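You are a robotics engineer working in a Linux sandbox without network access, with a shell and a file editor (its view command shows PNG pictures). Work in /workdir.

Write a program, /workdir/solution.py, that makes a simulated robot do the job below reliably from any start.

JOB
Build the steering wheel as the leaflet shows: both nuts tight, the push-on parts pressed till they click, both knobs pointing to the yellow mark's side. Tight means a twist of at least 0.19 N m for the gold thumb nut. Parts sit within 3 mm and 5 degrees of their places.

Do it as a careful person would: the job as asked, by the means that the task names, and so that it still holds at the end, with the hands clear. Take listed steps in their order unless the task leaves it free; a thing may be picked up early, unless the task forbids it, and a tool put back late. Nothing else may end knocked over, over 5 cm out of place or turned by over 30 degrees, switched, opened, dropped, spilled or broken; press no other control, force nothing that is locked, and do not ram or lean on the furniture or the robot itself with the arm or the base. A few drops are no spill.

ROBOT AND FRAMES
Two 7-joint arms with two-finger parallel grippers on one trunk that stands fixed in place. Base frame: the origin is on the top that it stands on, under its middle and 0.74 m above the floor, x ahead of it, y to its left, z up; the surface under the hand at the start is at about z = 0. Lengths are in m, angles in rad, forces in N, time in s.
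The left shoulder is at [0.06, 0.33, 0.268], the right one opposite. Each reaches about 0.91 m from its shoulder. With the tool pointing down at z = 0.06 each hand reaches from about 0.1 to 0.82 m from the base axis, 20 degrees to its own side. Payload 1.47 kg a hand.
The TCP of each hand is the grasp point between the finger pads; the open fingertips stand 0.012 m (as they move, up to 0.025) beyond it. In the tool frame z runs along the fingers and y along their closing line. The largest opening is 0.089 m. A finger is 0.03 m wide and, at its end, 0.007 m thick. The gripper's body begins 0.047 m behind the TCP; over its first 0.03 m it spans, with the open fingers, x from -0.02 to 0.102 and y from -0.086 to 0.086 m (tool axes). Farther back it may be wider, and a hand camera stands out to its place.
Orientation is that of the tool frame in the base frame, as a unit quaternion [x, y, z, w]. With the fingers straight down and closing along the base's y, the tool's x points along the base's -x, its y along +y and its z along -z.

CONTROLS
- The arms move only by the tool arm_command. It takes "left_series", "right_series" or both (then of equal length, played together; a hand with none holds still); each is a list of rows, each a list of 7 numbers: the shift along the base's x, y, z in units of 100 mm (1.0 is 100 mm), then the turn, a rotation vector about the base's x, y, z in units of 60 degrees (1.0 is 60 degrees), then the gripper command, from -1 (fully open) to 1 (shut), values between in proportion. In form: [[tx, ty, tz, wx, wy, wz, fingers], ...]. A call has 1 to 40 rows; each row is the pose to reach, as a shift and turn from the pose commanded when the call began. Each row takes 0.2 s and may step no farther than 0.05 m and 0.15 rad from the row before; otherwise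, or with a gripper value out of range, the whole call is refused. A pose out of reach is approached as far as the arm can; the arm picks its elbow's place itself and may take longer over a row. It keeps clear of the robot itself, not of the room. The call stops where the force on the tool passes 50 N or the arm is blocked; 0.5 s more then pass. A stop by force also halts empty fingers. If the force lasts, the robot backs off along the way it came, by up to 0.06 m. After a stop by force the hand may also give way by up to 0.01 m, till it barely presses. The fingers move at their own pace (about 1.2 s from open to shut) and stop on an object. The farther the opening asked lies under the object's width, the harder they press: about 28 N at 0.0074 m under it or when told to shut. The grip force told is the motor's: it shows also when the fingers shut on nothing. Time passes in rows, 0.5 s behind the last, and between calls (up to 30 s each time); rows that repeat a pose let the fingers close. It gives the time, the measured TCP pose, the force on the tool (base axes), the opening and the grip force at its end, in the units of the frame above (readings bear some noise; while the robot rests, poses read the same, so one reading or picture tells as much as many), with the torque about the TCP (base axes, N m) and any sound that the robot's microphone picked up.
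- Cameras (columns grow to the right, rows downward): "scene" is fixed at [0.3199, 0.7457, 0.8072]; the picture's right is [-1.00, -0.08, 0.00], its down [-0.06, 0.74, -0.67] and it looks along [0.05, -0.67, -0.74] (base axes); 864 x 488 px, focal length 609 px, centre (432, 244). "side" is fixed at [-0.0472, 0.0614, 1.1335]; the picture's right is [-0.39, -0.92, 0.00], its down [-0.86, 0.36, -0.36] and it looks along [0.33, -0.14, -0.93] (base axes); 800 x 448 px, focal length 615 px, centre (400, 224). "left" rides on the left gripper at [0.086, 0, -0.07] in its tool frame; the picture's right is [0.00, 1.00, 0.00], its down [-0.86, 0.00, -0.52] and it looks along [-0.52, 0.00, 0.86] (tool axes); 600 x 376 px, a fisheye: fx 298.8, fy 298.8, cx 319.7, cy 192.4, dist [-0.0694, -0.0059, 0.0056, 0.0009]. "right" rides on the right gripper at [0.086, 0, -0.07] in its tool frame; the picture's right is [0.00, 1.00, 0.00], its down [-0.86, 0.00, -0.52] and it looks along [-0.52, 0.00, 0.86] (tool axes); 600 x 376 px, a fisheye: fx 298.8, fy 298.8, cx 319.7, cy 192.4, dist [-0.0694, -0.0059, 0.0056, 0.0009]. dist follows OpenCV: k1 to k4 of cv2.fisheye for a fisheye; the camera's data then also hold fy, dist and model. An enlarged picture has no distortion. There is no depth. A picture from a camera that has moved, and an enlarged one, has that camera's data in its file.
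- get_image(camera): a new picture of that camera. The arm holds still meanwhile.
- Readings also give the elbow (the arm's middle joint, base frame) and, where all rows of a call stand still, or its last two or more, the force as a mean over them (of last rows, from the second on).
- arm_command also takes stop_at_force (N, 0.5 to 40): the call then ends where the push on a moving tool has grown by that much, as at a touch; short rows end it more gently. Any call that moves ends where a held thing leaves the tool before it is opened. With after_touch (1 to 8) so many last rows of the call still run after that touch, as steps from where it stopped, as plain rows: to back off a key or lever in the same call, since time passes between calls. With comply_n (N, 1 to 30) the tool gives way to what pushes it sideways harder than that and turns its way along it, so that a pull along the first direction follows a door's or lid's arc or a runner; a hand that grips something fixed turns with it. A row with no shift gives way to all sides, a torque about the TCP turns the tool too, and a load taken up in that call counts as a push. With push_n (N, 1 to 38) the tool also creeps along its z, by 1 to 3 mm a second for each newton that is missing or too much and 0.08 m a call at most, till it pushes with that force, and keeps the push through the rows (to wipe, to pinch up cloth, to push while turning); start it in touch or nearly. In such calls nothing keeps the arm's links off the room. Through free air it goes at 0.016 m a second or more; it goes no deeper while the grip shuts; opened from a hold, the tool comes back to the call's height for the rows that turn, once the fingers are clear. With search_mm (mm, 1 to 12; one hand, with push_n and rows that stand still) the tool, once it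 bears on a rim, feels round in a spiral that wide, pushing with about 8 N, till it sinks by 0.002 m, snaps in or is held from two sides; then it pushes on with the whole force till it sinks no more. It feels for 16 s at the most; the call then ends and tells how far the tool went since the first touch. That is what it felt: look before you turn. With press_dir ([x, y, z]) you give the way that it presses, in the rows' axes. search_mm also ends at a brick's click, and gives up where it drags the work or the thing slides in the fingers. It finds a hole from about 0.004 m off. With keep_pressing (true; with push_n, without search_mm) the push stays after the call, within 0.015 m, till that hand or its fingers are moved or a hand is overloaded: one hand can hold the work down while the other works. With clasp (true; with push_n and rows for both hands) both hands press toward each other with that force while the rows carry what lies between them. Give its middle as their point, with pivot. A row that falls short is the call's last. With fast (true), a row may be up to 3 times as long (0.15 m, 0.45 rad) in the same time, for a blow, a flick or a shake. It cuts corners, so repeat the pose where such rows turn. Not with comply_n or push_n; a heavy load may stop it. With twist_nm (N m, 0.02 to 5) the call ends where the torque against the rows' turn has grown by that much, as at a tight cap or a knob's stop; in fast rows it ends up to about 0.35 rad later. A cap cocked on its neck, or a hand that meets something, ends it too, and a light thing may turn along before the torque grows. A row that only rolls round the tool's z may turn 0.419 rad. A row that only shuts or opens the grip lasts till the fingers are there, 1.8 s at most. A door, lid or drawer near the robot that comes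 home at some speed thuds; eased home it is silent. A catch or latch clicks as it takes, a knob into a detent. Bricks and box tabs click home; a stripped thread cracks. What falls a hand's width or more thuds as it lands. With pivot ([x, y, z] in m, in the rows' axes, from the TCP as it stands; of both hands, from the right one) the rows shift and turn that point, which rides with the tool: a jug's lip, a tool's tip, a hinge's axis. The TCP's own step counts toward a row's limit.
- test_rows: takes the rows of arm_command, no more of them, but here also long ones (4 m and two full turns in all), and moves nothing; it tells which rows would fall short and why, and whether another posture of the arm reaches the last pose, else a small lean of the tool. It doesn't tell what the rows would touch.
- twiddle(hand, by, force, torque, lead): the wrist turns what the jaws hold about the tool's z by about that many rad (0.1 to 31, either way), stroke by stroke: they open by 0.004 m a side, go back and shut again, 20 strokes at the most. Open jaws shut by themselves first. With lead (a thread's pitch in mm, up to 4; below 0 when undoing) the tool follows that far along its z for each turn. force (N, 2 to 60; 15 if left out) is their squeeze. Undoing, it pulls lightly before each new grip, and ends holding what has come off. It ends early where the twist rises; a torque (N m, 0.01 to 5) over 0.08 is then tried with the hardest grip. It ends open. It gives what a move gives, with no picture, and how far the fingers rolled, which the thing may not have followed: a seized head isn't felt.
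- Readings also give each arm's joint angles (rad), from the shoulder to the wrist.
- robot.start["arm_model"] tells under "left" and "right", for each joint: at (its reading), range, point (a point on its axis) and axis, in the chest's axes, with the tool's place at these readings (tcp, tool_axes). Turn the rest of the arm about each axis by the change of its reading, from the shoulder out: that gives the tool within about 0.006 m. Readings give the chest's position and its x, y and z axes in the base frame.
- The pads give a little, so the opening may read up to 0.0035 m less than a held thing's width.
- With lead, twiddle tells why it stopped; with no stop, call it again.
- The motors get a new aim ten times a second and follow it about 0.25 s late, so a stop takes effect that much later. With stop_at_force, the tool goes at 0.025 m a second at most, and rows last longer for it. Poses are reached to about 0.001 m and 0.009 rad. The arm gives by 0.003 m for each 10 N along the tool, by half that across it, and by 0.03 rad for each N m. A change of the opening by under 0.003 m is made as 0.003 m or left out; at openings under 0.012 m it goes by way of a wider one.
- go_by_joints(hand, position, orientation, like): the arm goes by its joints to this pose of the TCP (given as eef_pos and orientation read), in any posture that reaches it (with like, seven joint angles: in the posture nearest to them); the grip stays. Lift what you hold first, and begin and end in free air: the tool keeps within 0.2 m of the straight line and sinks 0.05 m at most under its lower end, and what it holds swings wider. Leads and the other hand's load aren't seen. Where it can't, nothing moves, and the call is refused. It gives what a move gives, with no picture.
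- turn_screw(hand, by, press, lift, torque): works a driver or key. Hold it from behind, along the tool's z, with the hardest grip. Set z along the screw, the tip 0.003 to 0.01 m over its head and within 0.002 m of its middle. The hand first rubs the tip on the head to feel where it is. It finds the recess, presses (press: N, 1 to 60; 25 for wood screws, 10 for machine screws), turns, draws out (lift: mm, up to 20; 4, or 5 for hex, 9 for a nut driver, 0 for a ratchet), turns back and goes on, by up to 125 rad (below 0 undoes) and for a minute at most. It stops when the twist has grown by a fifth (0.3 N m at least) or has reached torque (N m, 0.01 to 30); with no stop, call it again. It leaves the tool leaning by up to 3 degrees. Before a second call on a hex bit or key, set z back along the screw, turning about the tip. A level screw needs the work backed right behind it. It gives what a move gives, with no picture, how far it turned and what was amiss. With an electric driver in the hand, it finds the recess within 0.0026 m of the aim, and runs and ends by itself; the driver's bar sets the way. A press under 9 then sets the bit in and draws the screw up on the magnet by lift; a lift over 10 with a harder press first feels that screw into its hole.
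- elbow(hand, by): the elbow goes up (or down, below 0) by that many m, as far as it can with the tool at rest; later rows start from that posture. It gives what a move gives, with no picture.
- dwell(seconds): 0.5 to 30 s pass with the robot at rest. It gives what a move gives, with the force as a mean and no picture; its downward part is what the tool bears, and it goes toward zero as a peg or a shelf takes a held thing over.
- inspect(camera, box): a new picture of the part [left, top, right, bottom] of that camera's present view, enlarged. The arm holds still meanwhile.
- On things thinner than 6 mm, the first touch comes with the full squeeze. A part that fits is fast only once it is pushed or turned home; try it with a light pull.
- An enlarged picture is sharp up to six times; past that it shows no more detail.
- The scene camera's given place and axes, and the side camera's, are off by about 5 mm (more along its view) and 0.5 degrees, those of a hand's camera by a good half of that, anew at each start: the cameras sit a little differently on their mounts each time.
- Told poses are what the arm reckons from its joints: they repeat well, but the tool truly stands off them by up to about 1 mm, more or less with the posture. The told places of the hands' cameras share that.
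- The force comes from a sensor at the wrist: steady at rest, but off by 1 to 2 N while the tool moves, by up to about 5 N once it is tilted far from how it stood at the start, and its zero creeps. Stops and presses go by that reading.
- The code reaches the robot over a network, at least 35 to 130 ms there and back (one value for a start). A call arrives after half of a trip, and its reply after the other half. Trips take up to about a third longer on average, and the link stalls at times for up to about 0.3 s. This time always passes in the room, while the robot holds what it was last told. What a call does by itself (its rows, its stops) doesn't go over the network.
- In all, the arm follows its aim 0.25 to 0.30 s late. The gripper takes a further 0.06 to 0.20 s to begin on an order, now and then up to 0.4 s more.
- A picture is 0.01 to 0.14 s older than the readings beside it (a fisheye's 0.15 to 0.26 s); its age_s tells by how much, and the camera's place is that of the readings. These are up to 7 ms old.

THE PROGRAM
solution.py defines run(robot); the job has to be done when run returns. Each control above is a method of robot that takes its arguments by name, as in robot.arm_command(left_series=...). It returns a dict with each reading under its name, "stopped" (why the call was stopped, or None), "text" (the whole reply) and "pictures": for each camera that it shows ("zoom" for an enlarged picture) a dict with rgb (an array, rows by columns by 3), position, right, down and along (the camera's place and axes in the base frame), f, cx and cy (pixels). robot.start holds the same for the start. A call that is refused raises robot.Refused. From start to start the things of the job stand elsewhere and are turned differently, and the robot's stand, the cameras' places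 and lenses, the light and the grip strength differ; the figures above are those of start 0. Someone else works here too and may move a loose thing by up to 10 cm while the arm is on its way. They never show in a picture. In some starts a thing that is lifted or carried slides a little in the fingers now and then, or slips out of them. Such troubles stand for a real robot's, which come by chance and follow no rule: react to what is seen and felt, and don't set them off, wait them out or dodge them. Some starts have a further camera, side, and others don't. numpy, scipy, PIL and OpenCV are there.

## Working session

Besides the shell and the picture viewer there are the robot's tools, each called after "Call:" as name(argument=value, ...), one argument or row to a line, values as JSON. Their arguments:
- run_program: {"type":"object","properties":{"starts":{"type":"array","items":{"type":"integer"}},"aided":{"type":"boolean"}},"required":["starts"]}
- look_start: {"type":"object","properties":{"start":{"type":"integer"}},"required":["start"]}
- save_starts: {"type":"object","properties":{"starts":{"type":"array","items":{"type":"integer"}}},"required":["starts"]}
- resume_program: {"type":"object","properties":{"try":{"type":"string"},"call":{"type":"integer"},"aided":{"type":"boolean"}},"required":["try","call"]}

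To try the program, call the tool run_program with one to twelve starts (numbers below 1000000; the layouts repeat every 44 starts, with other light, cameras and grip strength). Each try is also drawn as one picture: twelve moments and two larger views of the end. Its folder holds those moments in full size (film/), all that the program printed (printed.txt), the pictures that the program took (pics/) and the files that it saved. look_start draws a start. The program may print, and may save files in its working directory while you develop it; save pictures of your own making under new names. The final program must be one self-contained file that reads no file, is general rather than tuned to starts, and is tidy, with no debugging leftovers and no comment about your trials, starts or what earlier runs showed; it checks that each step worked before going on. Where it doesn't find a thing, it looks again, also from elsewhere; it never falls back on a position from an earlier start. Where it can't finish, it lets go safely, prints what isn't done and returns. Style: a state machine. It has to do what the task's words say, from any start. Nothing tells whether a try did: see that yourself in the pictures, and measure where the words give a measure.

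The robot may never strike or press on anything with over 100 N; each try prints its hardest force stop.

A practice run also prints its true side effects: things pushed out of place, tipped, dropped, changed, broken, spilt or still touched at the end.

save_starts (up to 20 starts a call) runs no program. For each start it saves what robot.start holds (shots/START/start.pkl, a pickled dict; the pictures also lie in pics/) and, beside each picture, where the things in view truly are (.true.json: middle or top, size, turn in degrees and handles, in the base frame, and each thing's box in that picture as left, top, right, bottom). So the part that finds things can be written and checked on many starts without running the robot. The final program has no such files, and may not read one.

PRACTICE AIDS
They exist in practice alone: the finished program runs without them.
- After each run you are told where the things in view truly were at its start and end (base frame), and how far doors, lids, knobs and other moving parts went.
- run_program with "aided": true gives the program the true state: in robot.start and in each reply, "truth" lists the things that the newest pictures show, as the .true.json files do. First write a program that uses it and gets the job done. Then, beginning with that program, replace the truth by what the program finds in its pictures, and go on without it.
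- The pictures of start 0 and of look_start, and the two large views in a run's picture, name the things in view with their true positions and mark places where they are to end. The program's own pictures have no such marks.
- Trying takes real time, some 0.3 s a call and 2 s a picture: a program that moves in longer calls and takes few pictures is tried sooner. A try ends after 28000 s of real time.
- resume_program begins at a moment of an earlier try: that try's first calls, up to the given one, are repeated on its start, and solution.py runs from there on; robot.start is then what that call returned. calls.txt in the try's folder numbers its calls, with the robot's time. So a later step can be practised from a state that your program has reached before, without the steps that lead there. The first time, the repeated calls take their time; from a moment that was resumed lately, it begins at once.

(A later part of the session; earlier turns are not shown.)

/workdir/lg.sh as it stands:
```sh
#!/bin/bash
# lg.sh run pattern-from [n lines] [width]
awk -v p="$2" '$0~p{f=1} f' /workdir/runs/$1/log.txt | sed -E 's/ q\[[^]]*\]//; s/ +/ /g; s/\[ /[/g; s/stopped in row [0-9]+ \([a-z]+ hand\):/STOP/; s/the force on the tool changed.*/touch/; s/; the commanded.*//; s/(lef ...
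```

```bash
cd /workdir && cat src/60_planner.py
```

```text
# ---------------------------------------------------------------- planning

HOVER = 0.09                # a hand looks at a part from this far above its grasp
PAD = 14.8 * MM             # half a finger's width
LEAST_ROOM = 1 * MM
BERTH = 0.06                # the arms keep this far from each other
EASY = 5                    # a part is moved elsewhere first if mounting it from where it lies costs more
IDLE_COST = 4               # of moving a tipped part without turning it


@dataclass
class Grasp:
    """How one arm takes a part, and where it lets go of it: on its seat, or on a free spot of the table."""
    arm: Arm
    grip: np.ndarray        # the tool in the part's frame
    width: float            # of the part between the fingers
    opening: float
    goal: np.ndarray        # the tool where it lets go
    turn: float             # the part's turn on its seat; None on the table
    cost: float


def grip_pose(pinch, closing, swing, slide, depth):
    """The tool in the part's frame, swung about its closing line, with the fingertips at depth past the pinch."""
    axes = tool_axes(closing - np.pi / 2, swing)
    return make_pose(np.array(pinch.middle) * MM + axes @ (slide, 0, depth - fingertip(pinch.width * MM)), axes)


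def closings(part):
    """The headings, in the part's frame, of the closing lines that can be used on it as it lies."""
    pinch, up = part.kind.pinch, part.body.pose[2, :3]
    if pinch.closing is None and abs(up[2]) > 0.95:
        return np.arange(0, FULL, 15 * DEG)
    first = heading(up) + np.pi / 2 if pinch.closing is None else pinch.closing
    return np.array([first, first + HALF])


def fit_pad(kind, closing, swing, floors):
    """The slide and depth at which swung fingers cover most of the pinch, and how deep it then lies inside the pads.
    A floor is a direction in the part's frame in which the table will lie, with the room to leave above it."""
    pinch, axes = kind.pinch, tool_axes(closing - np.pi / 2, swing)
    middle, level = np.array(pinch.middle) * MM, tool_axes(closing - np.pi / 2)
    slides, depths = np.arange(-12, 13, 2) * MM, np.full(13, 8 * MM)
    for down, room in floors:
        floor = middle[2] - (pinch.ledge + 2) * MM if pinch.ledge else ((kind.model.corners - middle) @ down).max() - room
        across, sideways, along = down @ axes
        corner = slides * across + PAD * abs(across) + (pinch.width / 2 + 14) * MM * abs(sideways)
        depths = np.minimum(depths, (floor - corner) / along)
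    grid = np.linspace(-MM, MM, 7)
    patch = np.array([(u * pinch.patch[0], 0, v * pinch.patch[1]) for u in grid for v in grid]) @ level.T @ axes
    inside = np.minimum(PAD - abs(patch[:, 0] - slides[:, None]), depths[:, None] - patch[:, 2])
    best = (np.clip(inside, 0, 5 * MM).mean(1) - 1e-3 * abs(slides)).argmax()
    return slides[best], depths[best], inside[best].max()


def endings(kind, level, lies):
    """The tilts about the closing line at which a part that lies at this tilt may be let go, each with a cost.
    It need not be turned all the way to its next rest, for it falls onto that by itself."""
    if abs(lies) < 40 * DEG:
        return [(0, 0.0)]
    across, height = np.ptp(kind.model.corners @ level, axis=0)[::2]
    if abs(lies) < 135 * DEG:
        short = np.sign(lies) * 0.5 * np.arctan2(across, height)
        return [(0, 0.0), (0.3, short / 2), (0.7, short)]
    short = 0.5 * np.arctan2(height, across)
    return [(cost, side * (np.pi / 2 + share * short)) for side in (-1, 1)
            for cost, share in ((0, 0), (0.3, 1), (0.9, 1.6))]


def leaning_grips(part):
    """The ways to take a part and lay it down upright, or nearer to that: the cost, the grip, the width between
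    the fingers and the tool's last lean."""
    kind, down = part.kind, -part.body.pose[2, :3]
    for closing in closings(part):
        level = tool_axes(closing - np.pi / 2)
        lies = np.arctan2(down @ level[:, 0], down @ level[:, 2])
        for extra, ends in endings(kind, level, lies) if abs(down @ level[:, 1]) < 0.6 else ():
            floors = [(down, 2 * MM), (tool_axes(closing - np.pi / 2, ends)[:, 2], -1 * MM)]
            turn = wrap(lies - ends)
            for lean in (np.arange(-35, 61, 5) if abs(turn) > 40 * DEG else np.arange(-30, 61, 15)) * DEG:
                if -36 * DEG < lean + turn < 61 * DEG:
                    slide, depth, bite = fit_pad(kind, closing, lies + lean, floors)
                    cost = extra + 300 * max(7 * MM - bite, 0) + 0.5 * max(abs(lean), abs(lean + turn))
                    if bite > 2.5 * MM:
                        yield cost, grip_pose(kind.pinch, closing, lies + lean, slide, depth), kind.pinch.width * MM, lean + turn


def moving_grips(part):
    """The same for a part that is only moved. It is taken as a box that stands upright: across any side that fits
    between the fingers, and anywhere along it."""
    body, extra = part.body, IDLE_COST * (part.body.tilt > 40 * DEG)
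    along = max(body.pose[:3, :3].T[::-1], key=lambda axis: round(norm(axis[:2]), 1))
    for yaw in heading(along) + np.array([0, HALF / 2]):
        frame = make_pose(body.footing, rot(Z * yaw))
        width, length, height = np.ptp(apply(inverse(frame) @ body.pose, body.model.corners), axis=0) / MM
        box = Model(block(None, 0, 0, width, length, 0, height))
        for offset in [0, *[side * run for run in np.arange(15, length / 2 - 10, 15) for side in (-1, 1)]] * int(width < 62):
            pinch = Pinch((0, offset, height / 2), width, (min(length / 2 - 3, 12), height / 2 - 1), (), 0)
            for cost, grip, _, lean in leaning_grips(Part(replace(part.kind, model=box, pinch=pinch), Body(box, frame))):
                yield extra + cost + 0.3 + 0.03 * abs(offset), inverse(body.pose) @ frame @ grip, width * MM, lean


def crowding(room):
    return 2 * (1 - np.clip(room / AMPLE, 0, 1)) ** 3


@dataclass
class Station:
    """A pose that a hand can come straight down to: its cost, the opening to come with and the joints above it."""
    cost: float
    opening: float
    joints: np.ndarray


class Planner:
    def __init__(self, world, arms):
        self.world, self.arms = world, arms

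    def other(self, arm):
        return self.arms[1 - self.arms.index(arm)]

    @staticmethod
    def arm_body(arm, joints, margin=0.0):
        balls = (arm.chain.balls(joints, whole=True) + (0, 0, 0, margin)) / MM
        return Body(Model(*[block(None, x, y, 2 * r, 2 * r, z - r, z + r, r) for x, y, z, r in balls]), np.eye(4))

    def parking(self, arm):
        """Where an idle arm waits: raised, and swung outward as far as the room allows."""
        for swing, radius in itertools.product(np.sign(arm.chain.shoulder[1]) * np.arange(60, -16, -15) * DEG, (0.38, 0.25)):
            pose = at_height(make_pose(arm.chain.shoulder + rot(Z * swing) @ X * radius, tool_axes(swing + HALF)), 0.48)
            if self.world.walls and self.world.walls.distance(pose[:3, 3]) > 0.15:
                break
        return pose

    def surroundings(self, part):
        """For each arm, all that it must keep clear of while it handles the part."""
        parked = {arm: self.arm_body(arm, arm.chain.solve(self.parking(arm)), BERTH) for arm in self.arms}
        return {arm: self.world.obstacles(part) + [parked[self.other(arm)]] for arm in self.arms}

    # Single poses

    def station(self, arm, pose, openings, obstacles):
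        low = arm.chain.solve(pose)
        if low is None:
            return None
        near, rated = [body for body in obstacles if body.distance(pose[:3, 3]) < 0.25], []
        for opening in openings:
            balls = placed(hand_balls(round(opening / MM)), pose)
            room = min(AMPLE, (balls[:, 2] - balls[:, 3])[balls[:, 3] > 0].min())
            for height, body in itertools.product((0, 0.03, 0.06, HOVER), near):
                if room >= LEAST_ROOM and (not height or body.model.span > 0.1):
                    room = min(room, body.clearance(balls[::3 if height else 1] + (0, 0, height, 0)))
            if room >= LEAST_ROOM:
                rated.append((crowding(room) + 40 * (openings[0] - opening), opening))
            if room > 6 * MM:
                break
        high = arm.chain.solve(moved(pose, Z * HOVER), low) if rated else None
        if high is None or abs(high - low).max() > 1:
            return None
        limb = np.vstack([arm.chain.balls(low), arm.chain.balls(high)])
        room = min(body.clearance(limb) for body in obstacles if body.model.span > 0.1)
        strain = max(0, 0.4 - min(arm.chain.leeway(low), arm.chain.leeway(high)))
        strain += max(0, max(abs(low[6]), abs(high[6])) - 2.4)
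        strain += 40 * max(0, 0.28 - norm(pose[:2, 3] - self.other(arm).chain.shoulder[:2]))
        return Station(min(rated)[0] + crowding(room) + 2 * strain, min(rated)[1], high) if room >= LEAST_ROOM else None

    def pickup(self, arm, part, grip, width, obstacles):
        pose = part.body.pose @ grip
        found = self.station(arm, pose, width + np.array([16, 10, 6]) * MM, obstacles)
        if found:
            found.cost += 2.5 * sum(apart(pose, tried) < 0.03 and angle_between(pose, tried) < 25 * DEG
                                    for tried in part.failed)
        return found

    # Whole moves

    def mounting(self, part, seat, obstacles, arms):
        """The best way to take the part as it lies and set it on its seat with the tool upright, or None."""
        kind, pinch, best = part.kind, part.kind.pinch, None
        if part.body.tilt > 40 * DEG:
            return None
        slides = [0, -8 * MM, 8 * MM] if kind.fastening == 'press' else [0]
        styles = [(100 * abs(slide) + 0.5 * rank, slide, tip, arm)
                  for slide in slides for rank, tip in enumerate(pinch.tips) for arm in arms]
        styles = [(extra + sum(norm(point[:2] - arm.chain.shoulder[:2]) for point in (part.body.middle, self.world.wheel.middle)),
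                   slide, tip, arm) for extra, slide, tip, arm in styles]
        for extra, slide, tip, arm in sorted(styles, key=lambda style: style[0]):
            if best and best.cost < extra + 0.6:
                break
            arrivals = {}
            for closing in closings(part):
                grip = grip_pose(pinch, closing, 0, slide, (pinch.middle[2] - tip) * MM)
                start = self.pickup(arm, part, grip, pinch.width * MM, obstacles[arm])
                turns = np.arange(0, FULL, kind.period) if kind.period else np.arange(0, FULL, 30 * DEG) - closing
                for turn in turns if start else ():
                    key, goal = round((closing + turn) / DEG) % 360, self.world.seat_pose(kind, seat, turn) @ grip
                    if key not in arrivals:
                        arrivals[key] = self.station(arm, goal, [(pinch.width + 5) * MM], obstacles[arm])
                    end = arrivals[key]
                    cost = end and extra + start.cost + end.cost + 0.1 * abs(end.joints - start.joints).max()
                    if end and (not best or cost < best.cost):
                        best = Grasp(arm, grip, pinch.width * MM, start.opening, goal, turn, cost)
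        return best

    def shifting(self, part, seat, obstacles, arms, grips):
        """A way to lay the part down elsewhere, by one of these grips, so that it can be taken better; or None."""
        starts = []
        for (cost, grip, width, lean), arm in itertools.product(sorted(grips, key=lambda option: option[0]), arms):
            if len(starts) > 5 and cost > min(start[0] for start in starts):
                break
            start = self.pickup(arm, part, grip, width, obstacles[arm])
            if start:
                cost += start.cost + norm(part.body.middle[:2] - arm.chain.shoulder[:2])
                starts.append((cost, arm, grip, width, start.opening, lean))
        for cost, arm, grip, width, opening, lean in sorted(starts, key=lambda start: start[0])[:8]:
            for body in self.landings(arm, part, grip, width, lean, obstacles[arm]):
                if self.workable(Part(part.kind, self.fallen(part.kind, body)), seat, obstacles, arm):
                    return Grasp(arm, grip, width, opening, body.pose @ grip, None, cost)
        return None

    def workable(self, part, seat, obstacles, arm):
        """Whether the arm could with ease mount the part as it lies or, if it is tipped, turn it."""
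        if part.body.tilt < 40 * DEG:
            way = self.mounting(part, seat, obstacles, [arm])
        else:
            way = self.shifting(part, seat, obstacles, [arm], leaning_grips(part))
        return way and way.cost < (EASY if way.turn is not None else IDLE_COST)

    @staticmethod
    def fallen(kind, body):
        """The part on the table in the rest that is nearest to how it is turned."""
        up = body.pose[2, :3]
        sides = [rot(rest)[2] for rest in kind.rests]
        if kind.pinch.closing is None and norm(up[:2]) > 0.1:
            sides.append(unit(up * (1, 1, 0)))
        side = body.pose[:3, :3] @ max(sides, key=lambda side: side @ up)
        tipping = np.cross(side, Z)
        tipping *= np.arccos(np.clip(side[2], -1, 1)) / (norm(tipping) + 1e-12)
        return body.at(kind.model.resting(rot(tipping) @ body.pose[:3, :3], body.middle * (1, 1, 0)))

    def putting_back(self, arm, part):
        """A way to lay the load on the table as it is held, or None."""
        grip, held = inverse(arm.load.pose), Part(part.kind, arm.held)
        body = next(self.landings(arm, held, grip, arm.gap, tool_angles(arm.pose)[1], self.surroundings(part)[arm]), None)
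        return body and Grasp(arm, grip, arm.gap, arm.gap, body.pose @ grip, None, 0.0)

    def landings(self, arm, part, grip, width, lean, obstacles):
        """The part as it would stand on free spots of the table, held at this lean; the handiest first."""
        model, yaw = part.kind.model, tool_angles(part.body.pose @ grip)[0]
        points = np.pad(FLOOR[::10, ::10].reshape(-1, 2), ((0, 0), (0, 1)))
        reach = norm(points[:, :2] - arm.chain.shoulder[:2])
        points = points[(reach > 0.27) & (reach < 0.56) & self.world.on_table(points, 0.07 + model.span)]
        room = np.min([body.distance(points + Z * 0.01) for body in obstacles], 0) - model.span
        costs = np.where(room > 0.02, norm(points - part.body.middle) + 6 * np.maximum(0.08 - room, 0), np.inf)
        for _ in range(6):
            if costs.min(initial=np.inf) == np.inf:
                return
            spot, choices = points[costs.argmin()], []
            costs[norm(points - spot) < 0.06] = np.inf
            for turn in np.arange(-HALF, HALF, 30 * DEG):
                body = Body(model, model.resting(tool_axes(yaw + turn, lean) @ grip[:3, :3].T, spot))
                found = self.station(arm, body.pose @ grip, [width + 12 * MM], obstacles)
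                if found:
                    choices.append((found.cost + 0.15 * abs(turn), body))
            yield from (body for _, body in sorted(choices, key=lambda choice: choice[0])[:3])

    def best(self, part, seat):
        obstacles = self.surroundings(part)
        direct = self.mounting(part, seat, obstacles, self.arms)
        if direct and direct.cost < EASY:
            return direct
        return self.shifting(part, seat, obstacles, self.arms, [*leaning_grips(part), *moving_grips(part)]) or direct

    # Ways through the air

    def in_transit(self, arm, part, berth):
        """The hand and its load as balls in the tool frame, and all that they must keep clear of."""
        balls, idle = hand_balls(round(arm.gap / MM))[::3], self.other(arm)
        if arm.load:
            skin = apply(arm.load.pose, arm.load.model.skin)
            balls = np.vstack([balls, np.pad(skin[::1 + len(skin) // 300], ((0, 0), (0, 1)))])
        return balls, self.world.obstacles(part) + [self.arm_body(idle, idle.joints, berth)]

    @staticmethod
    def is_free(arm, joints, margin, balls, obstacles, lift=0.0):
        tool = arm.chain.frames(joints)[0]
        hand, limb = placed(balls, tool) + (0, 0, lift, 0), arm.chain.balls(joints) + (0, 0, lift, 0)
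        return hand[:, 2].min() > 0.01 + margin and all(
            body.clearance(hand) > margin and (body.model.span < 0.1 or body.clearance(limb) > 0)
            for body in obstacles if body.model.span > 0.1 or norm(body.middle - tool[:3, 3]) < 0.3)

    @staticmethod
    def sweep(first, last):
        """The postures between two by which to check the way, each with the room to keep; that is less near the ends."""
        count = int(abs((last - first) * (2, 2, 1, 2, 1, 1, 1)).max() / 0.1) + 2
        return [(first + (last - first) * step / count, min(3 * step - 2, 3 * (count - step) - 2, 10) * MM)
                for step in range(1, count)]

    @staticmethod
    def drawn_in(arm, pose):
        """A pose on the way to or from this one, at an easy reach and with the tool upright."""
        outward = (pose[:3, 3] - arm.chain.shoulder) * (1, 1, 0)
        yaw = heading(outward) + HALF + np.clip(wrap(tool_angles(pose)[0] - heading(outward) - HALF), -2.4, 2.4)
        return at_height(make_pose(arm.chain.shoulder + 0.24 * unit(outward), tool_axes(yaw)), max(pose[2, 3], 0.16))

    def lookout(self, arm, point):
        """A pose from which the arm's camera looks down on what lies round the point."""
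        outward = (point - arm.chain.shoulder) * (1, 1, 0)
        place = arm.chain.shoulder + unit(outward) * np.clip(norm(outward) - 0.08, 0.25, 0.55)
        return at_height(make_pose(place, tool_axes(heading(outward) + HALF, 10 * DEG)), 0.3)

    def travel(self, arm, goal, part=None):
        """Takes the hand through the air to the goal, and tells whether there was a way."""
        if norm((arm.aim - goal)[:3, 3]) < 0.01 and angle_between(arm.aim, goal) < 10 * DEG:
            arm.move(goal)
            return True
        for height, postures in itertools.islice(self.routes(arm, goal, part), 6):
            try:
                arm.move(at_height(arm.aim, max(arm.aim[2, 3], height)), CAREFUL)
                for joints in postures:
                    arm.swing(joints)
            except arm.robot.Refused:
                continue
            arm.move(goal, CAREFUL)
            return True
        return False

    def routes(self, arm, goal, part):
        """Ways from the arm's place to over the goal: a height to rise to, and the postures to swing through from there."""
        for berth, detours in itertools.product((BERTH, 0), ((), (0,), (1,), (0, 1))):
            balls, obstacles = self.in_transit(arm, part, berth)
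            for height in (0.08, 0.14, 0.19, 0.26, 0.36):
                ends = [at_height(pose, max(pose[2, 3], height)) for pose in (arm.aim, goal)]
                joints = [arm.joints if height <= arm.aim[2, 3] else arm.chain.solve(ends[0], arm.joints)]
                joints += [arm.chain.solve(pose) for pose in [*[self.drawn_in(arm, ends[end]) for end in detours], ends[1]]]
                legs = list(zip(joints, joints[1:]))
                if all(posture is not None for posture in joints) and all(
                        self.is_free(arm, *step, balls, obstacles) for leg in legs for step in self.sweep(*leg)):
                    yield height, [posture for leg in legs for posture in self.stages(arm, *leg)]

    def stages(self, arm, first, last):
        """The postures at which a swing has to stop, so that the tool keeps near to a straight line between them."""
        places = np.array([arm.chain.frames(joints)[0][:3, 3] for joints in np.linspace(first, last, 7)])
        stray = norm(places - np.linspace(places[0], places[-1], 7)).max()
        if stray < 0.12 and places[:, 2].min() > places[[0, -1], 2].min() - 0.03:
            return [last]
        return self.stages(arm, first, (first + last) / 2) + self.stages(arm, (first + last) / 2, last)

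    def low_route(self, arm, goal, part):
        """Poses that carry a load to the goal no higher than is needed; None where it takes a swing of the joints."""
        balls, obstacles = self.in_transit(arm, part, BERTH / 2)
        ends = [arm.chain.solve(arm.aim, arm.joints), arm.chain.solve(goal)]
        if ends[0] is None or ends[1] is None:
            return None
        poses, heights = [arm.aim], [0]
        for joints, margin in self.sweep(*ends):
            poses.append(arm.chain.frames(joints)[0])
            levels = np.arange(min(arm.aim[2, 3], goal[2, 3]), 0.2, 0.012)
            heights.append(next((z for z in levels if self.is_free(arm, joints, margin, balls, obstacles, z - poses[-1][2, 3])), None))
            if heights[-1] is None:
                return None
        poses, heights = poses + [goal], np.array(heights + [0])
        heights = np.max([heights, np.roll(heights, 1), np.roll(heights, -1)], 0)
        heights[[0, -1]] = np.maximum(heights[[0, -1]], (arm.aim[2, 3], goal[2, 3]))
        runs = np.cumsum([0] + [apart(*pair) + 0.03 * angle_between(*pair) for pair in zip(poses, poses[1:])])
        heights = (heights - 1.5 * abs(runs[:, None] - runs)).max(1)
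        return [at_height(pose, height) for pose, height in zip(poses, heights)] + [goal]
```

```bash
cd /workdir && cat src/65_scout.py src/70_job.py src/90_dev.py
```

```text
# ---------------------------------------------------------------- looking round

WHEEL_TINT = (-0.76, 0.19, 0.02)
ON_TABLE = doubts(20, 0.05, 0.05, 8)
SPOTS = np.pad(FLOOR[::10, ::10].reshape(-1, 2), ((0, 0), (0, 1)))


def shows_mark(view, wheel):
    """Whether the yellow mark is seen on the side where the wheel is believed to have it."""
    points = apply(wheel.pose, np.array([(0, 68, 47), (-22, 68, 47), (22, 68, 47)]) * MM)
    pixels = view.project(points)
    colours = logs(sample(view.rgb, pixels[None])[0])
    return view.shows(pixels).all() and ((colours[0] - colours[1:]) @ LOOKS['yellow']).min() > 1.2


class Scout:
    """Finds the wheel, the leaflet and the loose parts with the hand cameras."""

    def __init__(self, world, planner):
        self.world, self.planner, self.leaflet_evidence = world, planner, 0.0

    def search(self, done, arms, weights, most):
        """Looks from where the arms are, then from wherever most of the unseen weight shows, until done tells so."""
        weights, used = weights.copy(), set()
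        for count in range(most):
            if done():
                break
            try:
                arm = arms[count] if count < len(arms) else self.go_and_see(weights, used)
                weights *= np.where(self.in_sight(arm, arm.pose), 0.15, 1)
                self.examine(arm)
            except (Blocked, arms[0].robot.Refused):
                continue
        return done()

    def viewpoints(self, arm):
        """Poses to look from; they keep close to the shoulder until it is known what stands on the table."""
        radii = (0.25, 0.4, 0.55) if self.world.leaflet else (0.25,)
        for radius, bearing, yaw in itertools.product(radii, np.arange(-120, 121, 30) * DEG, np.array([90, 180, 270]) * DEG):
            place = arm.chain.shoulder + rot(Z * bearing) @ X * radius
            if place[0] > 0 and (not self.world.walls or self.world.walls.distance(place) > 0.15):
                yield at_height(make_pose(place, tool_axes(bearing + yaw, 20 * DEG)), 0.36)

    def in_sight(self, arm, pose):
        """Which spots of the table the arm's camera shows well from this pose."""
        lens, points = arm.lens.carried(pose), SPOTS + Z * 0.01
        seen = lens.shows(lens.project(points), 25) & (norm((points - lens.eye)[:, :2]) < 1.1 * lens.eye[2])
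        seen[seen] = ~lens.hidden(points[seen], self.world.fixtures())
        return seen

    def go_and_see(self, weights, used):
        if self.world.extent:
            weights = weights * np.where(self.world.on_table(SPOTS), 1, 0.3 * self.world.on_table(SPOTS, -0.12))
        options = [(weights[self.in_sight(arm, pose)].sum() / (1 + apart(arm.pose, pose) + 0.1 * angle_between(arm.pose, pose)),
                    arm, pose) for arm in self.planner.arms for pose in self.viewpoints(arm) if pose.tobytes() not in used]
        for _, arm, pose in sorted(options, key=lambda option: -option[0])[:20]:
            used.add(pose.tobytes())
            if arm.chain.solve(pose) is not None and self.planner.travel(arm, pose):
                return arm
        raise Blocked

    def examine(self, arm):
        """Takes a wide picture, and enlarged ones of whatever in it may be a missing thing."""
        world, idle = self.world, self.planner.other(arm)
        view = arm.look()
        view.blockers += [world.stand, self.planner.arm_body(idle, idle.joints)]
        if not world.wheel:
            self.find_wheel(arm, Plan(view, 46 * MM))
        if world.wheel:
            self.find_leaflet(view)
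            plan = Plan(view, covered=world.fixtures())
            arm.table_hue = plan.table_hue
            world.add_table(plan.bare)
            self.find_parts(arm, plan, 0)

    def find_wheel(self, arm, plan):
        for _, place in plan.leads(WHEEL_TINT, 0.07, WHEEL.span, count=2):
            rough = settle(plan.view, Body(WHEEL, make_pose(place * (1, 1, 0))), 0.06, HALF, [], ON_TABLE)
            if rough.holds(0.5, 0.7):
                view = arm.zoom(rough.body.middle, WHEEL.span)
                match = fit(view, rough.body, ON_TABLE, 6 * MM)
                if match.holds(0.5, 0.7) and shows_mark(view, match.body):
                    return self.world.place_wheel(match.body.pose)

    def find_leaflet(self, view):
        """The leaflet leans behind the wheel; the view that shows most of it tells where."""
        guess = Body(LEAFLET, self.world.table_frame() @ make_pose(Y * 0.18, rot(X * LEAFLET_SLOPE)))
        match = settle(view, guess, 0.16, 15 * DEG, [self.world.wheel], ON_TABLE)
        if match.holds(0.5, 0.4) and match.evidence > self.leaflet_evidence:
            self.world.leaflet, self.leaflet_evidence = match.body, match.evidence

    def find_parts(self, arm, plan, height):
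        """Seeks the missing parts, the large ones first, on a surface at this height."""
        world = self.world
        for kind in sorted(KINDS, key=lambda kind: -kind.model.span):
            known = [part.body for part in world.parts if part.body] + world.assembly()[1:]
            span, reach = kind.model.span, max(0.7 * kind.model.span, 0.018)
            for _, place in plan.leads(kind.tint, kind.blob * MM, span, known) if world.missing(kind) else ():
                if world.missing(kind) and world.on_table(place, 0.01):
                    view = arm.zoom(place, span + reach)
                    match = recognise(view, kind, np.array([*place[:2], height]), reach, world.bodies())
                    if self.is_new(view, kind, match):
                        world.missing(kind)[0].body = match.body

    def is_new(self, view, kind, match):
        """Whether the match is sound, lies clear of all that is known, and no part of like size fits there better."""
        others = self.world.bodies()
        if not (match.holds(0.6, 0.55) and hue_fits(view, kind, match.body)):
            return False
        if min(body.distance(match.body.middle) for body in others if body is not self.world.leaflet) < 2 * MM:
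            return False
        rivals = [rival for rival in KINDS if rival is not kind and 0.7 < rival.model.span / kind.model.span < 1.4
                  and hue_fits(view, rival, match.body)]
        return all(recognise(view, rival, match.body.footing, 5 * MM, others).evidence < match.evidence for rival in rivals)
# ---------------------------------------------------------------- the job

MOST_TRIES = 30             # rounds of planning for one part
OVER_RIM = 12 * MM          # a part is lined up this far above its seat's rim
IN_HAND = np.array([3 * MM, 0.7 * MM, 1.5 * MM, 0.5 * DEG, 2 * DEG, 6 * DEG])
NUT_TORQUE = 0.25


class State(enum.Enum):
    SURVEY, CHOOSE, FIND, PLAN, APPROACH, GRASP, SET_DOWN, CARRY, ALIGN, INSERT, FASTEN, CHECK = range(12)
    DROPPED, BLOCKED, FINISH, DONE = range(12, 16)


class Job:
    """Each state is a method of the same name that returns the next state."""

    def __init__(self, robot):
        readings = dict(robot.start)
        self.robot, self.world = robot, World()
        self.arms = [Arm(robot, readings, side) for side in ('left', 'right')]
        self.planner = Planner(self.world, self.arms)
        self.scout = Scout(self.world, self.planner)
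        self.arm, self.part, self.seat, self.way = self.arms[0], None, None, None
        self.tries = self.mishaps = self.misses = 0
        self.last_seen, self.felt_home = None, False

    def run(self):
        state = State.SURVEY
        while state is not State.DONE:
            try:
                state = getattr(self, state.name.lower())()
            except Dropped:
                state = State.DROPPED
            except (Blocked, self.robot.Refused):
                state = State.BLOCKED

    @property
    def kind(self):
        return self.part.kind

    # Finding

    def survey(self):
        world = self.world
        for arm in self.arms:
            arm.calibrate()
        everywhere = np.ones(len(SPOTS))
        if not self.scout.search(lambda: world.wheel, self.arms, everywhere, 12):
            return State.FINISH
        self.scout.search(lambda: world.leaflet and not any(map(world.missing, KINDS)), self.arms, everywhere, 16)
        return State.CHOOSE

    def choose(self):
        """Takes up the leaflet's next step, with the part that lies nearest to a free seat of its kind."""
        world = self.world
        kind = next((part.kind for part in world.parts if not part.seat), None)
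        if kind is None:
            return State.FINISH
        parts = [part for part in world.parts if part.kind is kind]
        pairs = [(part, seat) for part in parts if not part.seat for seat in set(kind.seats) - {part.seat for part in parts}]
        self.part, self.seat = min(pairs, key=lambda pair: apart(pair[0].body.pose, world.seat_pose(kind, pair[1]))
                                   if pair[0].body else np.inf)
        self.tries, self.mishaps, self.last_seen = 0, 0, None
        return State.PLAN if self.part.body else State.FIND

    def find(self):
        """Looks for the part, first round the place where it was last seen."""
        self.part.body, weights = None, np.ones(len(SPOTS))
        if self.last_seen is not None:
            weights += 50 * np.exp(-(norm((SPOTS - self.last_seen)[:, :2]) / 0.15) ** 2)
        spare = [part for part in self.world.missing(self.kind) if part is not self.part]
        if not self.scout.search(lambda: len(self.world.missing(self.kind)) <= len(spare), [self.arm], weights, 24):
            return State.FINISH
        self.part = self.part if self.part.body else spare[0]
        return State.PLAN

    def look_closely(self, reach):
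        """Finds the part again within reach of where it is believed to lie, and tells whether it is there."""
        part, arm, others = self.part, self.arm, self.world.bodies(self.part)
        self.last_seen = part.body.middle
        view = arm.zoom(part.body.middle, part.kind.model.span + reach)
        match = foremost([locate(view, part.body, reach, 12 * DEG * has_heading(part.kind, part.body), others),
                          recognise(view, part.kind, part.body.footing, reach, others)])
        part.body = match.body if match.holds(0.45, 0.3) and hue_fits(view, part.kind, match.body) else None
        return part.body is not None

    # Picking

    def plan(self):
        self.tries += 1
        self.way = self.planner.best(self.part, self.seat) if self.tries <= MOST_TRIES else None
        if not self.way:
            return State.FINISH
        self.arm = self.way.arm
        return State.APPROACH

    def approach(self):
        """Comes down over the part in two stages, looking at it from each; if it lies otherwise than thought, plans anew."""
        arm, idle, planned = self.arm, self.planner.other(self.arm), self.part.body.pose @ self.way.grip
        if not (self.planner.travel(idle, self.planner.parking(idle)) and self.planner.travel(arm, moved(planned, Z * HOVER))):
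            raise Blocked
        for height, opening, reach in ((HOVER, max(self.way.opening, 0.05), 0.02), (0.035, self.way.opening, 0.008)):
            arm.grip(opening)
            arm.move(moved(self.part.body.pose @ self.way.grip, Z * height), CAREFUL)
            if not self.look_closely(reach):
                return State.FIND
            pose = self.part.body.pose @ self.way.grip
            if norm((pose - planned)[:3, 3]) > 6 * MM or angle_between(pose, planned) > 6 * DEG:
                return State.PLAN
        return State.GRASP

    def grasp(self):
        arm, pose = self.arm, self.part.body.pose @ self.way.grip
        above = moved(pose, Z * 0.026)
        if not arm.reaches([above, pose]):
            raise Blocked
        arm.move(above, GENTLE)
        if arm.touch(pose, 5, 4 * MM):
            raise Blocked
        arm.grip(0)
        if abs(arm.gap - self.way.width) > 3.5 * MM:
            arm.grip(self.way.opening)
            raise Blocked
        arm.load, self.part.body, self.misses = Body(self.kind.model, inverse(self.way.grip)), None, 0
        arm.rise(0.02, GENTLE)
        return State.SET_DOWN if self.way.turn is None else State.CARRY

    def bring(self, goal):
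        """Takes the load to the goal, low over the table where that can be done."""
        poses = self.planner.low_route(self.arm, goal, self.part)
        if poses and self.arm.reaches(poses[::-max(len(poses) // 8, 1)][::-1]):
            self.arm.follow(poses, CAREFUL)
        elif not self.planner.travel(self.arm, goal, self.part):
            raise Blocked

    def set_down(self):
        """Lays the part on a free spot of the table and looks how it has come to rest."""
        arm = self.arm
        self.bring(moved(self.way.goal, Z * 0.02))
        arm.touch(moved(self.way.goal, Z * -0.004), 3, 3 * MM)
        self.part.body = self.planner.fallen(self.kind, arm.held)
        arm.release(12 * MM)
        arm.rise(HOVER)
        arm.grip(max(arm.opening, 0.05))
        return State.PLAN if self.look_closely(0.025) else State.FIND

    # Mounting

    def goal(self, height=0.0):
        """The tool's pose with the load this far above its seat."""
        return moved(self.world.seat_pose(self.kind, self.seat, self.way.turn) @ inverse(self.arm.load.pose), Z * height)

    def height_left(self):
        return self.arm.pose[2, 3] - self.goal()[2, 3]

    def over_rim(self):
        return self.goal((self.kind.rim - self.kind.foot) * MM + OVER_RIM)

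    def carry(self):
        self.bring(self.over_rim())
        return State.ALIGN

    def look_at_seat(self, others):
        """A picture of the seat, by which the wheel's place is set right; others are bodies that hide some of it."""
        world = self.world
        view = self.arm.zoom(world.seat_pose(self.kind, self.seat)[:3, 3], self.kind.model.span + 0.05)
        carrier, inside = world.carrier(self.kind)
        match = settle(view, carrier, 6 * MM, 3 * DEG, inside + others, doubts(4, 1, 0.2, 2))
        if match.holds(0.45, 0.08):
            world.place_wheel(match.body.pose)
        return view, match

    def align(self):
        """Measures the part in the fingers and its seat in one picture, and moves until they are in line."""
        arm = self.arm
        for _ in range(4):
            view, seat = self.look_at_seat([arm.held])
            held = settle(view, arm.held, 6 * MM, 20 * DEG * (self.kind.period > 0), [], IN_HAND, arm.pose[:3, :3])
            if not (held.holds(0.45, 0.15) and seat.holds(0.45, 0.08)):
                break
            arm.load = held.body.at(inverse(arm.pose) @ held.body.pose)
            goal = self.over_rim()
            error = norm(apply(goal, apply(arm.load.pose, self.kind.model.corners))[:, :2]
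                         - apply(arm.held.pose, self.kind.model.corners)[:, :2]).max()
            arm.move(goal, GENTLE)
            if error < 2.5 * MM:
                break
        return State.INSERT

    def insert(self):
        """Lowers the part until it bears, and feels for the hole if it stands on the rim."""
        arm, kind = self.arm, self.kind
        arm.sounds.clear()
        arm.touch(self.goal(-3 * MM))
        if kind.fastening == 'screw' or self.height_left() > 2.5 * MM:
            found = arm.push(8 if kind.fastening == 'press' else 5, search_mm=3)['stopped']
            if found and kind.fastening == 'lay':
                arm.touch(self.goal(-3 * MM))
            if not found or self.height_left() > (6 if kind.fastening == 'screw' else 3) * MM:
                self.misses += 1
                arm.move(at_height(arm.aim, self.over_rim()[2, 3]))
                if self.misses > 2:
                    raise Blocked
                return State.ALIGN
        return State.FASTEN

    def fasten(self):
        self.felt_home = getattr(self, self.kind.fastening)()
        return State.CHECK

    def let_go(self):
        self.arm.release(5 * MM)
        self.arm.rise(0.045)

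    def lay(self):
        self.let_go()
        return True

    def press(self):
        """Pushes the part until it clicks: first in the fingers, then with their tips, where it can't slide."""
        arm = self.arm
        for force in (16, 24, 30):
            if 'snap' not in arm.sounds:
                arm.push(force)
        seated = self.world.seat_pose(self.kind, self.seat)
        self.let_go()
        if 'snap' not in arm.sounds:
            top = make_pose(seated[:3, 3] + Z * (self.kind.model.high[2] + fingertip(0)), tool_axes(tool_angles(arm.aim)[0]))
            arm.grip(0)
            arm.move(moved(top, Z * 0.01), GENTLE)
            arm.touch(moved(top, Z * -0.004))
            for force in (30, 38):
                if 'snap' not in arm.sounds:
                    arm.push(force)
            arm.rise(0.045)
        return 'snap' in arm.sounds

    def screw(self):
        """Runs the nut down its stud until the twist has risen to the torque."""
        tight = False
        for _ in range(4):
            if not tight:
                tight = 'rose to the torque' in self.arm.twiddle(by=31, force=15, torque=NUT_TORQUE, lead=1.0)['text']
        self.arm.rise(0.045)
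        return tight

    def check(self):
        """Looks whether the part sits as it should; if it doesn't, it is taken again from where it is."""
        kind, part = self.kind, self.part
        self.arm.grip(max(self.arm.opening, 0.05))
        seated = Body(kind.model, self.world.seat_pose(kind, self.seat, self.way.turn))
        view, _ = self.look_at_seat([seated])
        seated = seated.at(self.world.seat_pose(kind, self.seat, self.way.turn))
        match = settle(view, seated, 5 * MM, 20 * DEG * (kind.period > 0), [], doubts(4, 3, 2, 6))
        if self.felt_home:
            part.seat = self.seat
            return State.CHOOSE
        self.last_seen, part.body = seated.middle, match.body if match.holds() else None
        return State.PLAN if part.body else State.FIND

    # Mishaps and the end

    def dropped(self):
        arm = self.arm
        self.last_seen, arm.load = arm.held.middle, None
        arm.grip(0.05)
        self.planner.travel(arm, self.planner.lookout(arm, self.last_seen))
        return State.FIND

    def blocked(self):
        """Draws back. A load is put down again, and a grasp that has failed isn't preferred next time."""
        arm, self.mishaps = self.arm, self.mishaps + 1
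        if self.mishaps > MOST_TRIES or not self.part:
            return State.FINISH
        arm.follow([at_height(arm.aim, max(arm.aim[2, 3], np.clip(arm.aim[2, 3] + 0.03, 0.11, 0.16)))], CAREFUL, stop_at_force=20)
        if arm.load:
            self.way = self.planner.putting_back(arm, self.part)
            return State.SET_DOWN if self.way else State.FINISH
        if not self.part.body:
            return State.FIND
        self.part.failed.append(self.part.body.pose @ self.way.grip)
        return State.PLAN

    def finish(self):
        for arm in self.arms:
            try:
                if arm.load:
                    arm.touch(at_height(arm.aim, 0), 3, 5 * MM)
                    arm.release()
                    arm.rise(0.05)
                self.planner.travel(arm, self.planner.parking(arm))
            except (Dropped, Blocked, self.robot.Refused):
                arm.load = None
        undone = [part.kind.name for part in self.world.parts if not part.seat]
        print('Not mounted: ' + ', '.join(undone) if undone else 'The steering wheel is built.')
        return State.DONE


def run(robot):
    Job(robot).run()


# ---------------------------------------------------------------- development hook
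import pickle as _pk, time as _tm, os as _os, traceback as _tb
np.set_printoptions(suppress=True, linewidth=220, precision=1)
DEV = dict(stop=None, log=None, n=0, job=None, truth={}, t0=_tm.time(), depth=0)
_NAMES = {'circuit board':'board','light bar':'light bar','display':'display','face plate':'face','thumb nut':'nut','orange knob':'orange','purple knob':'purple','red cap':'red button','yellow cap':'yellow','green cap':'green button','blue cap':'blue','hand grip':'grip'}
_MODELS = {id(k.model): k.name for k in KINDS}; _MODELS.update({id(WHEEL): 'wheel', id(LEAFLET): 'leaflet', id(STAND): 'stand'})
_NAMES.update(wheel='wheel', leaflet='leaflet')
def _p(*a):
    if DEV['log'] is None: DEV['log'] = open('log.txt', 'w')
    print(*a, file=DEV['log'], flush=True)
def _tr(name, near):
    L = [t for t in DEV['truth'].get('now', []) if _NAMES.get(name, '?') in t['name']]
    return min(L, key=lambda t: norm(np.array(t['centre']) - near)) if L else None
def _vs(body):
    name = _MODELS.get(id(body.model), 'other'); c = body.middle
    if name == 'wheel': c = apply(body.pose, (0, .002, .044))
    if name == 'leaflet': c = apply(body.pose, (0, .162, 0))
    s = f'{name} {c*1e3} y{heading(body.pose[:3,0])/DEG:.1f} t{body.tilt/DEG:.1f}'
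    t = _tr(name, c)
    if t: s += f" ERR {(c-t['centre'])*1e3} y{wrap(heading(body.pose[:3,0])-t['yaw']*DEG)/DEG:.1f} T{t['tilt']}"
    return s
def _pack(b): return (_MODELS.get(id(b.model)) or b.model, b.pose)
class _Robot:
    def __init__(s, r): s.r = r; s.start = r.start; s.Refused = r.Refused
    def __getattr__(s, name):
        def f(**k):
            DEV['n'] += 1
            try: r = getattr(s.r, name)(**k)
            except s.r.Refused as e: DEV['n'] -= 1; _p('    REFUSED', name, e); raise
            if 'truth' in r: DEV['truth']['now'] = r['truth']
            if name in ('get_image', 'inspect'):
                for p in r['pictures'].values(): p['call'] = DEV['n']
                return r
            if name == 'test_rows':
                if 'every row' not in r['text']: _p('    test', r['text'][:250])
                return r
            if name == 'dwell': return r
            h = k.get('hand') or ('left' if 'left_series' in k else 'right')
            P = make_pose(r[h+'_eef_pos'], Rotation.from_quat(r[h+'_orientation']).as_matrix()); y, l = tool_angles(P)
            x = [z[:150] for z in r['text'].split('\n') if not z.startswith(('left_', 'right_', 'clock', 'chest', 'stops so far', 'left joints', 'right joints'))]
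            o = {a: b for a, b in k.items() if a in ('push_n', 'search_mm', 'stop_at_force', 'twist_nm')}
            _p(f"    {DEV['n']} t{r['clock']:.0f} {name[:4]}{len(k.get(h+'_series', []))} {h[0]} {P[:3,3]*1e3} y{y/DEG:.1f} l{l/DEG:.1f} g{r[h+'_finger_gap']*1e3:.1f} F{np.array(r[h+'_force'])} q{np.array(r[h+'_joint angles'])}", o or '', *x)
            return r
        return f
def _hook():
    g = globals()
    v0 = Arm.view
    def view(self, picture):
        v = v0(self, picture); v.call = picture.get('call'); v.cam = {k: x for k, x in picture.items() if k != 'rgb'}; v.raw = picture['rgb']; return v
    Arm.view = view
    def wrapfit(name):
        f0 = g[name]
        def f(view, *a, **k):
            DEV['depth'] += 1
            try: m = f0(view, *a, **k)
            finally: DEV['depth'] -= 1
            if DEV['depth'] == 0:
                _p(f"      {name} #{view.call} sh{m.share:.2f} su{m.support:.2f} ev{m.evidence*1e3:.0f}", _vs(m.body))
                _os.makedirs('fits', exist_ok=True); fn = f'fits/{view.call:04d}.png'
                if not _os.path.exists(fn): cv2.imwrite(fn, np.asarray(view.raw)[..., ::-1])
                pk = lambda x: _pack(x) if isinstance(x, Body) else x.name if isinstance(x, Kind) else [pk(y) for y in x] if isinstance(x, list) else x
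                pk2 = lambda x: (x[0] if isinstance(x[0], str) else None, x[1]) if isinstance(x, tuple) else [pk2(y) for y in x] if isinstance(x, list) else x
                job = DEV['job']; arm = min(job.arms, key=lambda a: norm(a.pose[:3, 3] - view.eye))
                with open('fits/all.pkl', 'ab') as o:
                    _pk.dump(dict(fn=name, call=view.call, cam=view.cam, eye=view.eye, hue=view.table_hue, tool=arm.pose, gap=arm.gap, state=DEV.get('state'), args=pk2(pk(list(a))), result=pk2(pk(m.body)), truth=DEV['truth'].get('now')), o)
            return m
        g[name] = f
    for n in ('fit', 'settle', 'locate', 'recognise'): wrapfit(n)
    h0 = hue_fits
    def hf(view, kind, body):
        r = h0(view, kind, body)
        if not r and body.model is kind.model: _p('      hue fails', kind.name)
        return r
    g['hue_fits'] = hf
    b0 = Planner.best
    def best(self, part, seat):
        t = _tm.time(); w = b0(self, part, seat)
        _p('   plan', w and f"{w.arm.side} cost {w.cost:.1f} turn {w.turn} open {w.opening*1e3:.0f} from {np.array(tool_angles(part.body.pose@w.grip))/DEG} to {w.goal[:3,3]*1e3} {np.array(tool_angles(w.goal))/DEG}", f'{_tm.time()-t:.1f}s'); return w
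    Planner.best = best
    def wrapstate(st):
        f0 = getattr(Job, st.name.lower())
        def f(self):
            DEV['job'] = self; DEV['state'] = st.name
            _p(f"== {st.name} {self.part and self.kind.name} {self.seat} t{self.arm.readings['clock']:.0f} real {_tm.time()-DEV['t0']:.0f}")
            if DEV['stop'] and st is not State.FINISH:
                r = DEV['stop'](self, st)
                if r: return r
            try: r = f0(self)
            except (Blocked, Dropped) as e:
                _p('   RAISED', type(e).__name__, [f'{x.name}:{x.lineno}' for x in _tb.extract_tb(e.__traceback__)][1:]); raise
            if st is State.SURVEY:
                _p('   eye', [a.eye_error * 1e3 for a in self.arms], 'missing', [p.kind.name for p in self.world.parts if not p.body], self.world.extent and self.world.extent[1:])
            return r
        setattr(Job, st.name.lower(), f)
    for st in State:
        if st is not State.DONE: wrapstate(st)
_hook()
_run = run
def run(robot):
    DEV['t0'] = _tm.time()
    try: _run(_Robot(robot))
    except Exception:
        _p(_tb.format_exc()); print(_tb.format_exc()[-600:])
```

```bash
cd /workdir && ls runs | tail -12; ./lg.sh 025_start10 "== ALIGN orange" 60 200; cat x/quick.py; ls x
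```

```text
022_start7
023_start0
023_start10
023_start7
023_start9
024_start0
024_start10
024_start9
025_start0
025_start10
025_start13
025_start9
== ALIGN orange knob (-35, -33) t702 real 2300
 settle #292 sh0.34 su0.97 ev431 face plate [376.4 -20.4 73.9] y-91.3 t0.1 ERR [-0.6 -0.4 -0.1] y-0.3 T0
 settle #292 sh0.86 su0.87 ev77 orange knob [344. 15.7 98.8] y-95.7 t0.2 ERR [-1. -0.3 0.8] y-5.7 T0
 293 t704 a1 r [345.1 16.5 118.2] y93.2 l0.2 g19.8 F[0.1 -0.3 -0.2] 
== INSERT orange knob (-35, -33) t704 real 2310
 294 t707 a11 r [345.5 16.5 101.5] y93.2 l0.2 g19.8 F[0. -0.2 0.6] {'sf': 3} STOP touch
== FASTEN orange knob (-35, -33) t707 real 2325
 295 t708 a3 r [345.5 16.9 100.2] y93.2 l0.2 g19.8 F[-5.4 -5.9 17.5] {'push_n': 16}
 296 t710 a3 r [345.6 18. 96.3] y93.3 l0.1 g19.8 F[-5. -4.1 17.6] {'push_n': 24}
 297 t711 a3 r [345.8 18.2 95.5] y93.4 l0.2 g19.8 F[-8.9 -8.5 30.8] {'push_n': 30}
 298 t713 a1 r [345.8 17.9 95.8] y93.4 l0.2 g25.3 F[0.1 0.1 0.2] 
 299 t714 a2 r [344.7 15.9 127.3] y93.4 l0.1 g25.3 F[-0.1 -0.1 -0.1] 
 300 t716 a1 r [344.8 15.8 127.1] y93.4 l0.2 g0.0 F[-0.2 0. -0.2] 
 301 t717 a1 r [345.5 14.9 122.8] y93.4 l0.2 g0.0 F[0. -0.2 -0.5] 
 302 t719 a7 r [345. 15.9 114.8] y93.4 l0.2 g0.0 F[-0.1 -0.3 0.5] {'sf': 3} STOP touch
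 303 t720 a3 r [345.1 15.8 113.3] y93.4 l0.3 g0.0 F[-9.7 -10.9 29.3] {'push_n': 30} heard: snap
 304 t721 a2 r [344.6 15.5 145.6] y93.3 l0.1 g0.0 F[-0.5 -0.1 -0.6] 
== CHECK orange knob (-35, -33) t721 real 2392
 305 t722 a1 r [345. 15.2 145.6] y93.3 l-0.2 g49.6 F[-0.2 -0.1 -0.4] 
 settle #307 sh0.34 su0.99 ev454 face plate [376.9 -20. 73.9] y-91.4 t0.2 ERR [-1.1 -1. -0.1] y0.6 T0
 settle #307 sh1.00 su0.96 ev110 orange knob [344.6 15.9 80.3] y-82.0 t0.5 ERR [-1.4 -0.1 0.3] y1.0 T0
== CHOOSE orange knob (-35, -33) t724 real 2399
== PLAN purple knob (35, -33) t724 real 2399
 plan left cost 1.4 turn 0.0 open 36 from [174.8 0. ] to [343.1 -54.3 99.9] [88.6 -0. ] 0.2s
== APPROACH purple knob (35, -33) t724 real 2399
 308 t726 go_b0 r [455. -367.8 317.8] y104.9 l6.7 g49.6 F[-0.6 -0.2 0. ] 
 309 t729 go_b0 r [185. -547.1 480.9] y120.1 l0.2 g49.6 F[-0.2 -0.2 -0.4] 
 310 t732 go_b0 l [525. 376.2 118.6] y175.1 l0.0 g50.6 F[-0.5 0.4 0.6] 
 locate #312 sh1.00 su1.00 ev118 purple knob [529.2 376.9 9.1] y-6.3 t0.0 ERR [-0.8 0.9 0.1] y-0.3 T0
 recognise #312 sh1.00 su1.00 ev118 purple knob [529.2 376.9 9. ] y-6.3 t0.0 ERR [-0.8 0.9 0. ] y-0.3 T0
 313 t735 a1 l [525.1 376.1 118.6] y174.8 l-0.1 g36.5 F[-0.4 0.4 0.6] 
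 314 t737 a2 l [529.1 377.4 64. ] y173.5 l0.2 g36.5 F[-0.5 0.5 0.5] 
 locate #316 sh1.00 su1.00 ev120 purple knob [529.4 376.6 9.1] y-6.4 t0.0 ERR [-0.6 0.6 0.1] y-0.4 T0
 recognise #316 sh1.00 su1.00 ev120 purple knob [529.4 376.6 9. ] y-6.4 t0.0 ERR [-0.6 0.6 0. ] y-0.4 T0
== GRASP purple knob (35, -33) t738 real 2425
 318 t740 a1 l [529.5 376.7 54.9] y173.5 l0.2 g36.5 F[-0.6 0.5 0.4] 
 319 t742 a7 l [529.9 376.6 29. ] y173.5 l0.1 g36.5 F[-0.5 0.4 0.6] {'sf': 5}
 320 t743 a1 l [530. 376.7 29.1] y173.5 l0.2 g19.8 F[-0.4 0.6 0.6] 
 321 t744 a2 l [529.5 376.8 49.4] y173.5 l0.1 g19.8 F[-0.6 0.6 0.3] 
== CARRY purple knob (35, -33) t744 real 2443
 323 t750 a25 l [343.7 -53.8 118.5] y88.7 l0.1 g19.8 F[-0.5 0.6 0.4] 
== ALIGN purple knob (35, -33) t750 real 2469
 settle #325 sh0.40 su0.94 ev397 face plate [377.2 -18.3 72.4] y-91.2 t0.2 ERR [-0.8 0.7 -1.6] y0.8 T0
 settle #325 sh0.90 su0.83 ev72 purple knob [343.3 -53. 97.9] y-95.7 t1.0 ERR [-0.7 1. -0.1] y-4.7 T0
 326 t753 a1 l [344.3 -53.4 118. ] y93.2 l1.1 g19.8 F[-0.5 0.3 0.6] 
== INSERT purple knob (35, -33) t753 real 2483
 327 t756 a11 l [343.9 -53.4 101.4] y93.2 l1.1 g19.8 F[-0.7 0.6 1.3] {'sf': 3} STOP touch
== FASTEN purple knob (35, -33) t756 real 2499
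 328 t757 a3 l [344.1 -53.9 100.9] y93.2 l1.1 g19.8 F[-5.5 7. 17.2] {'push_n': 16}
 329 t758 a3 l [343.7 -54.6 96.8] y93.2 l1.3 g19.8 F[-5.3 5.9 18. ] {'push_n': 24} heard: snap
 330 t760 a1 l [343.7 -54.6 96.7] y93.2 l1.3 g25.3 F[-0.6 0.4 0.6] 
 331 t761 a2 l [343.6 -53.2 133.2] y93.2 l1.1 g25.3 F[-0.3 0.5 0.7] 
== CHECK purple knob (35, -33) t761 real 2532
 332 t762 a1 l [343.5 -53.2 133. ] y93.2 l1.1 g49.9 F[-0.5 0.5 0.5] 
 settle #334 sh0.57 su0.87 ev492 face plate [377.2 -18.5 72.4] y-91.1 t0.2 ERR [-0.8 1.5 -1.6] y-0.1 T0
 settle #334 sh1.00 su0.98 ev115 purple knob [343.5 -53. 79.6] y-87.1 t0.9 ERR [-0.5 1. -0.4] y-1.1 T0
== CHOOSE purple knob (35, -33) t764 real 2540
== PLAN red cap (-58, 36) t764 real 2540
 plan right cost 1.1 turn None open 35 from [-107.3 45. ] to [598. -331.4 29.7] [-107.3 45. ] 1.2s
== APPROACH red cap (-58, 36) t764 real 2541

MOST_TRIES = 8
quick.py
self.py
survey.py
```

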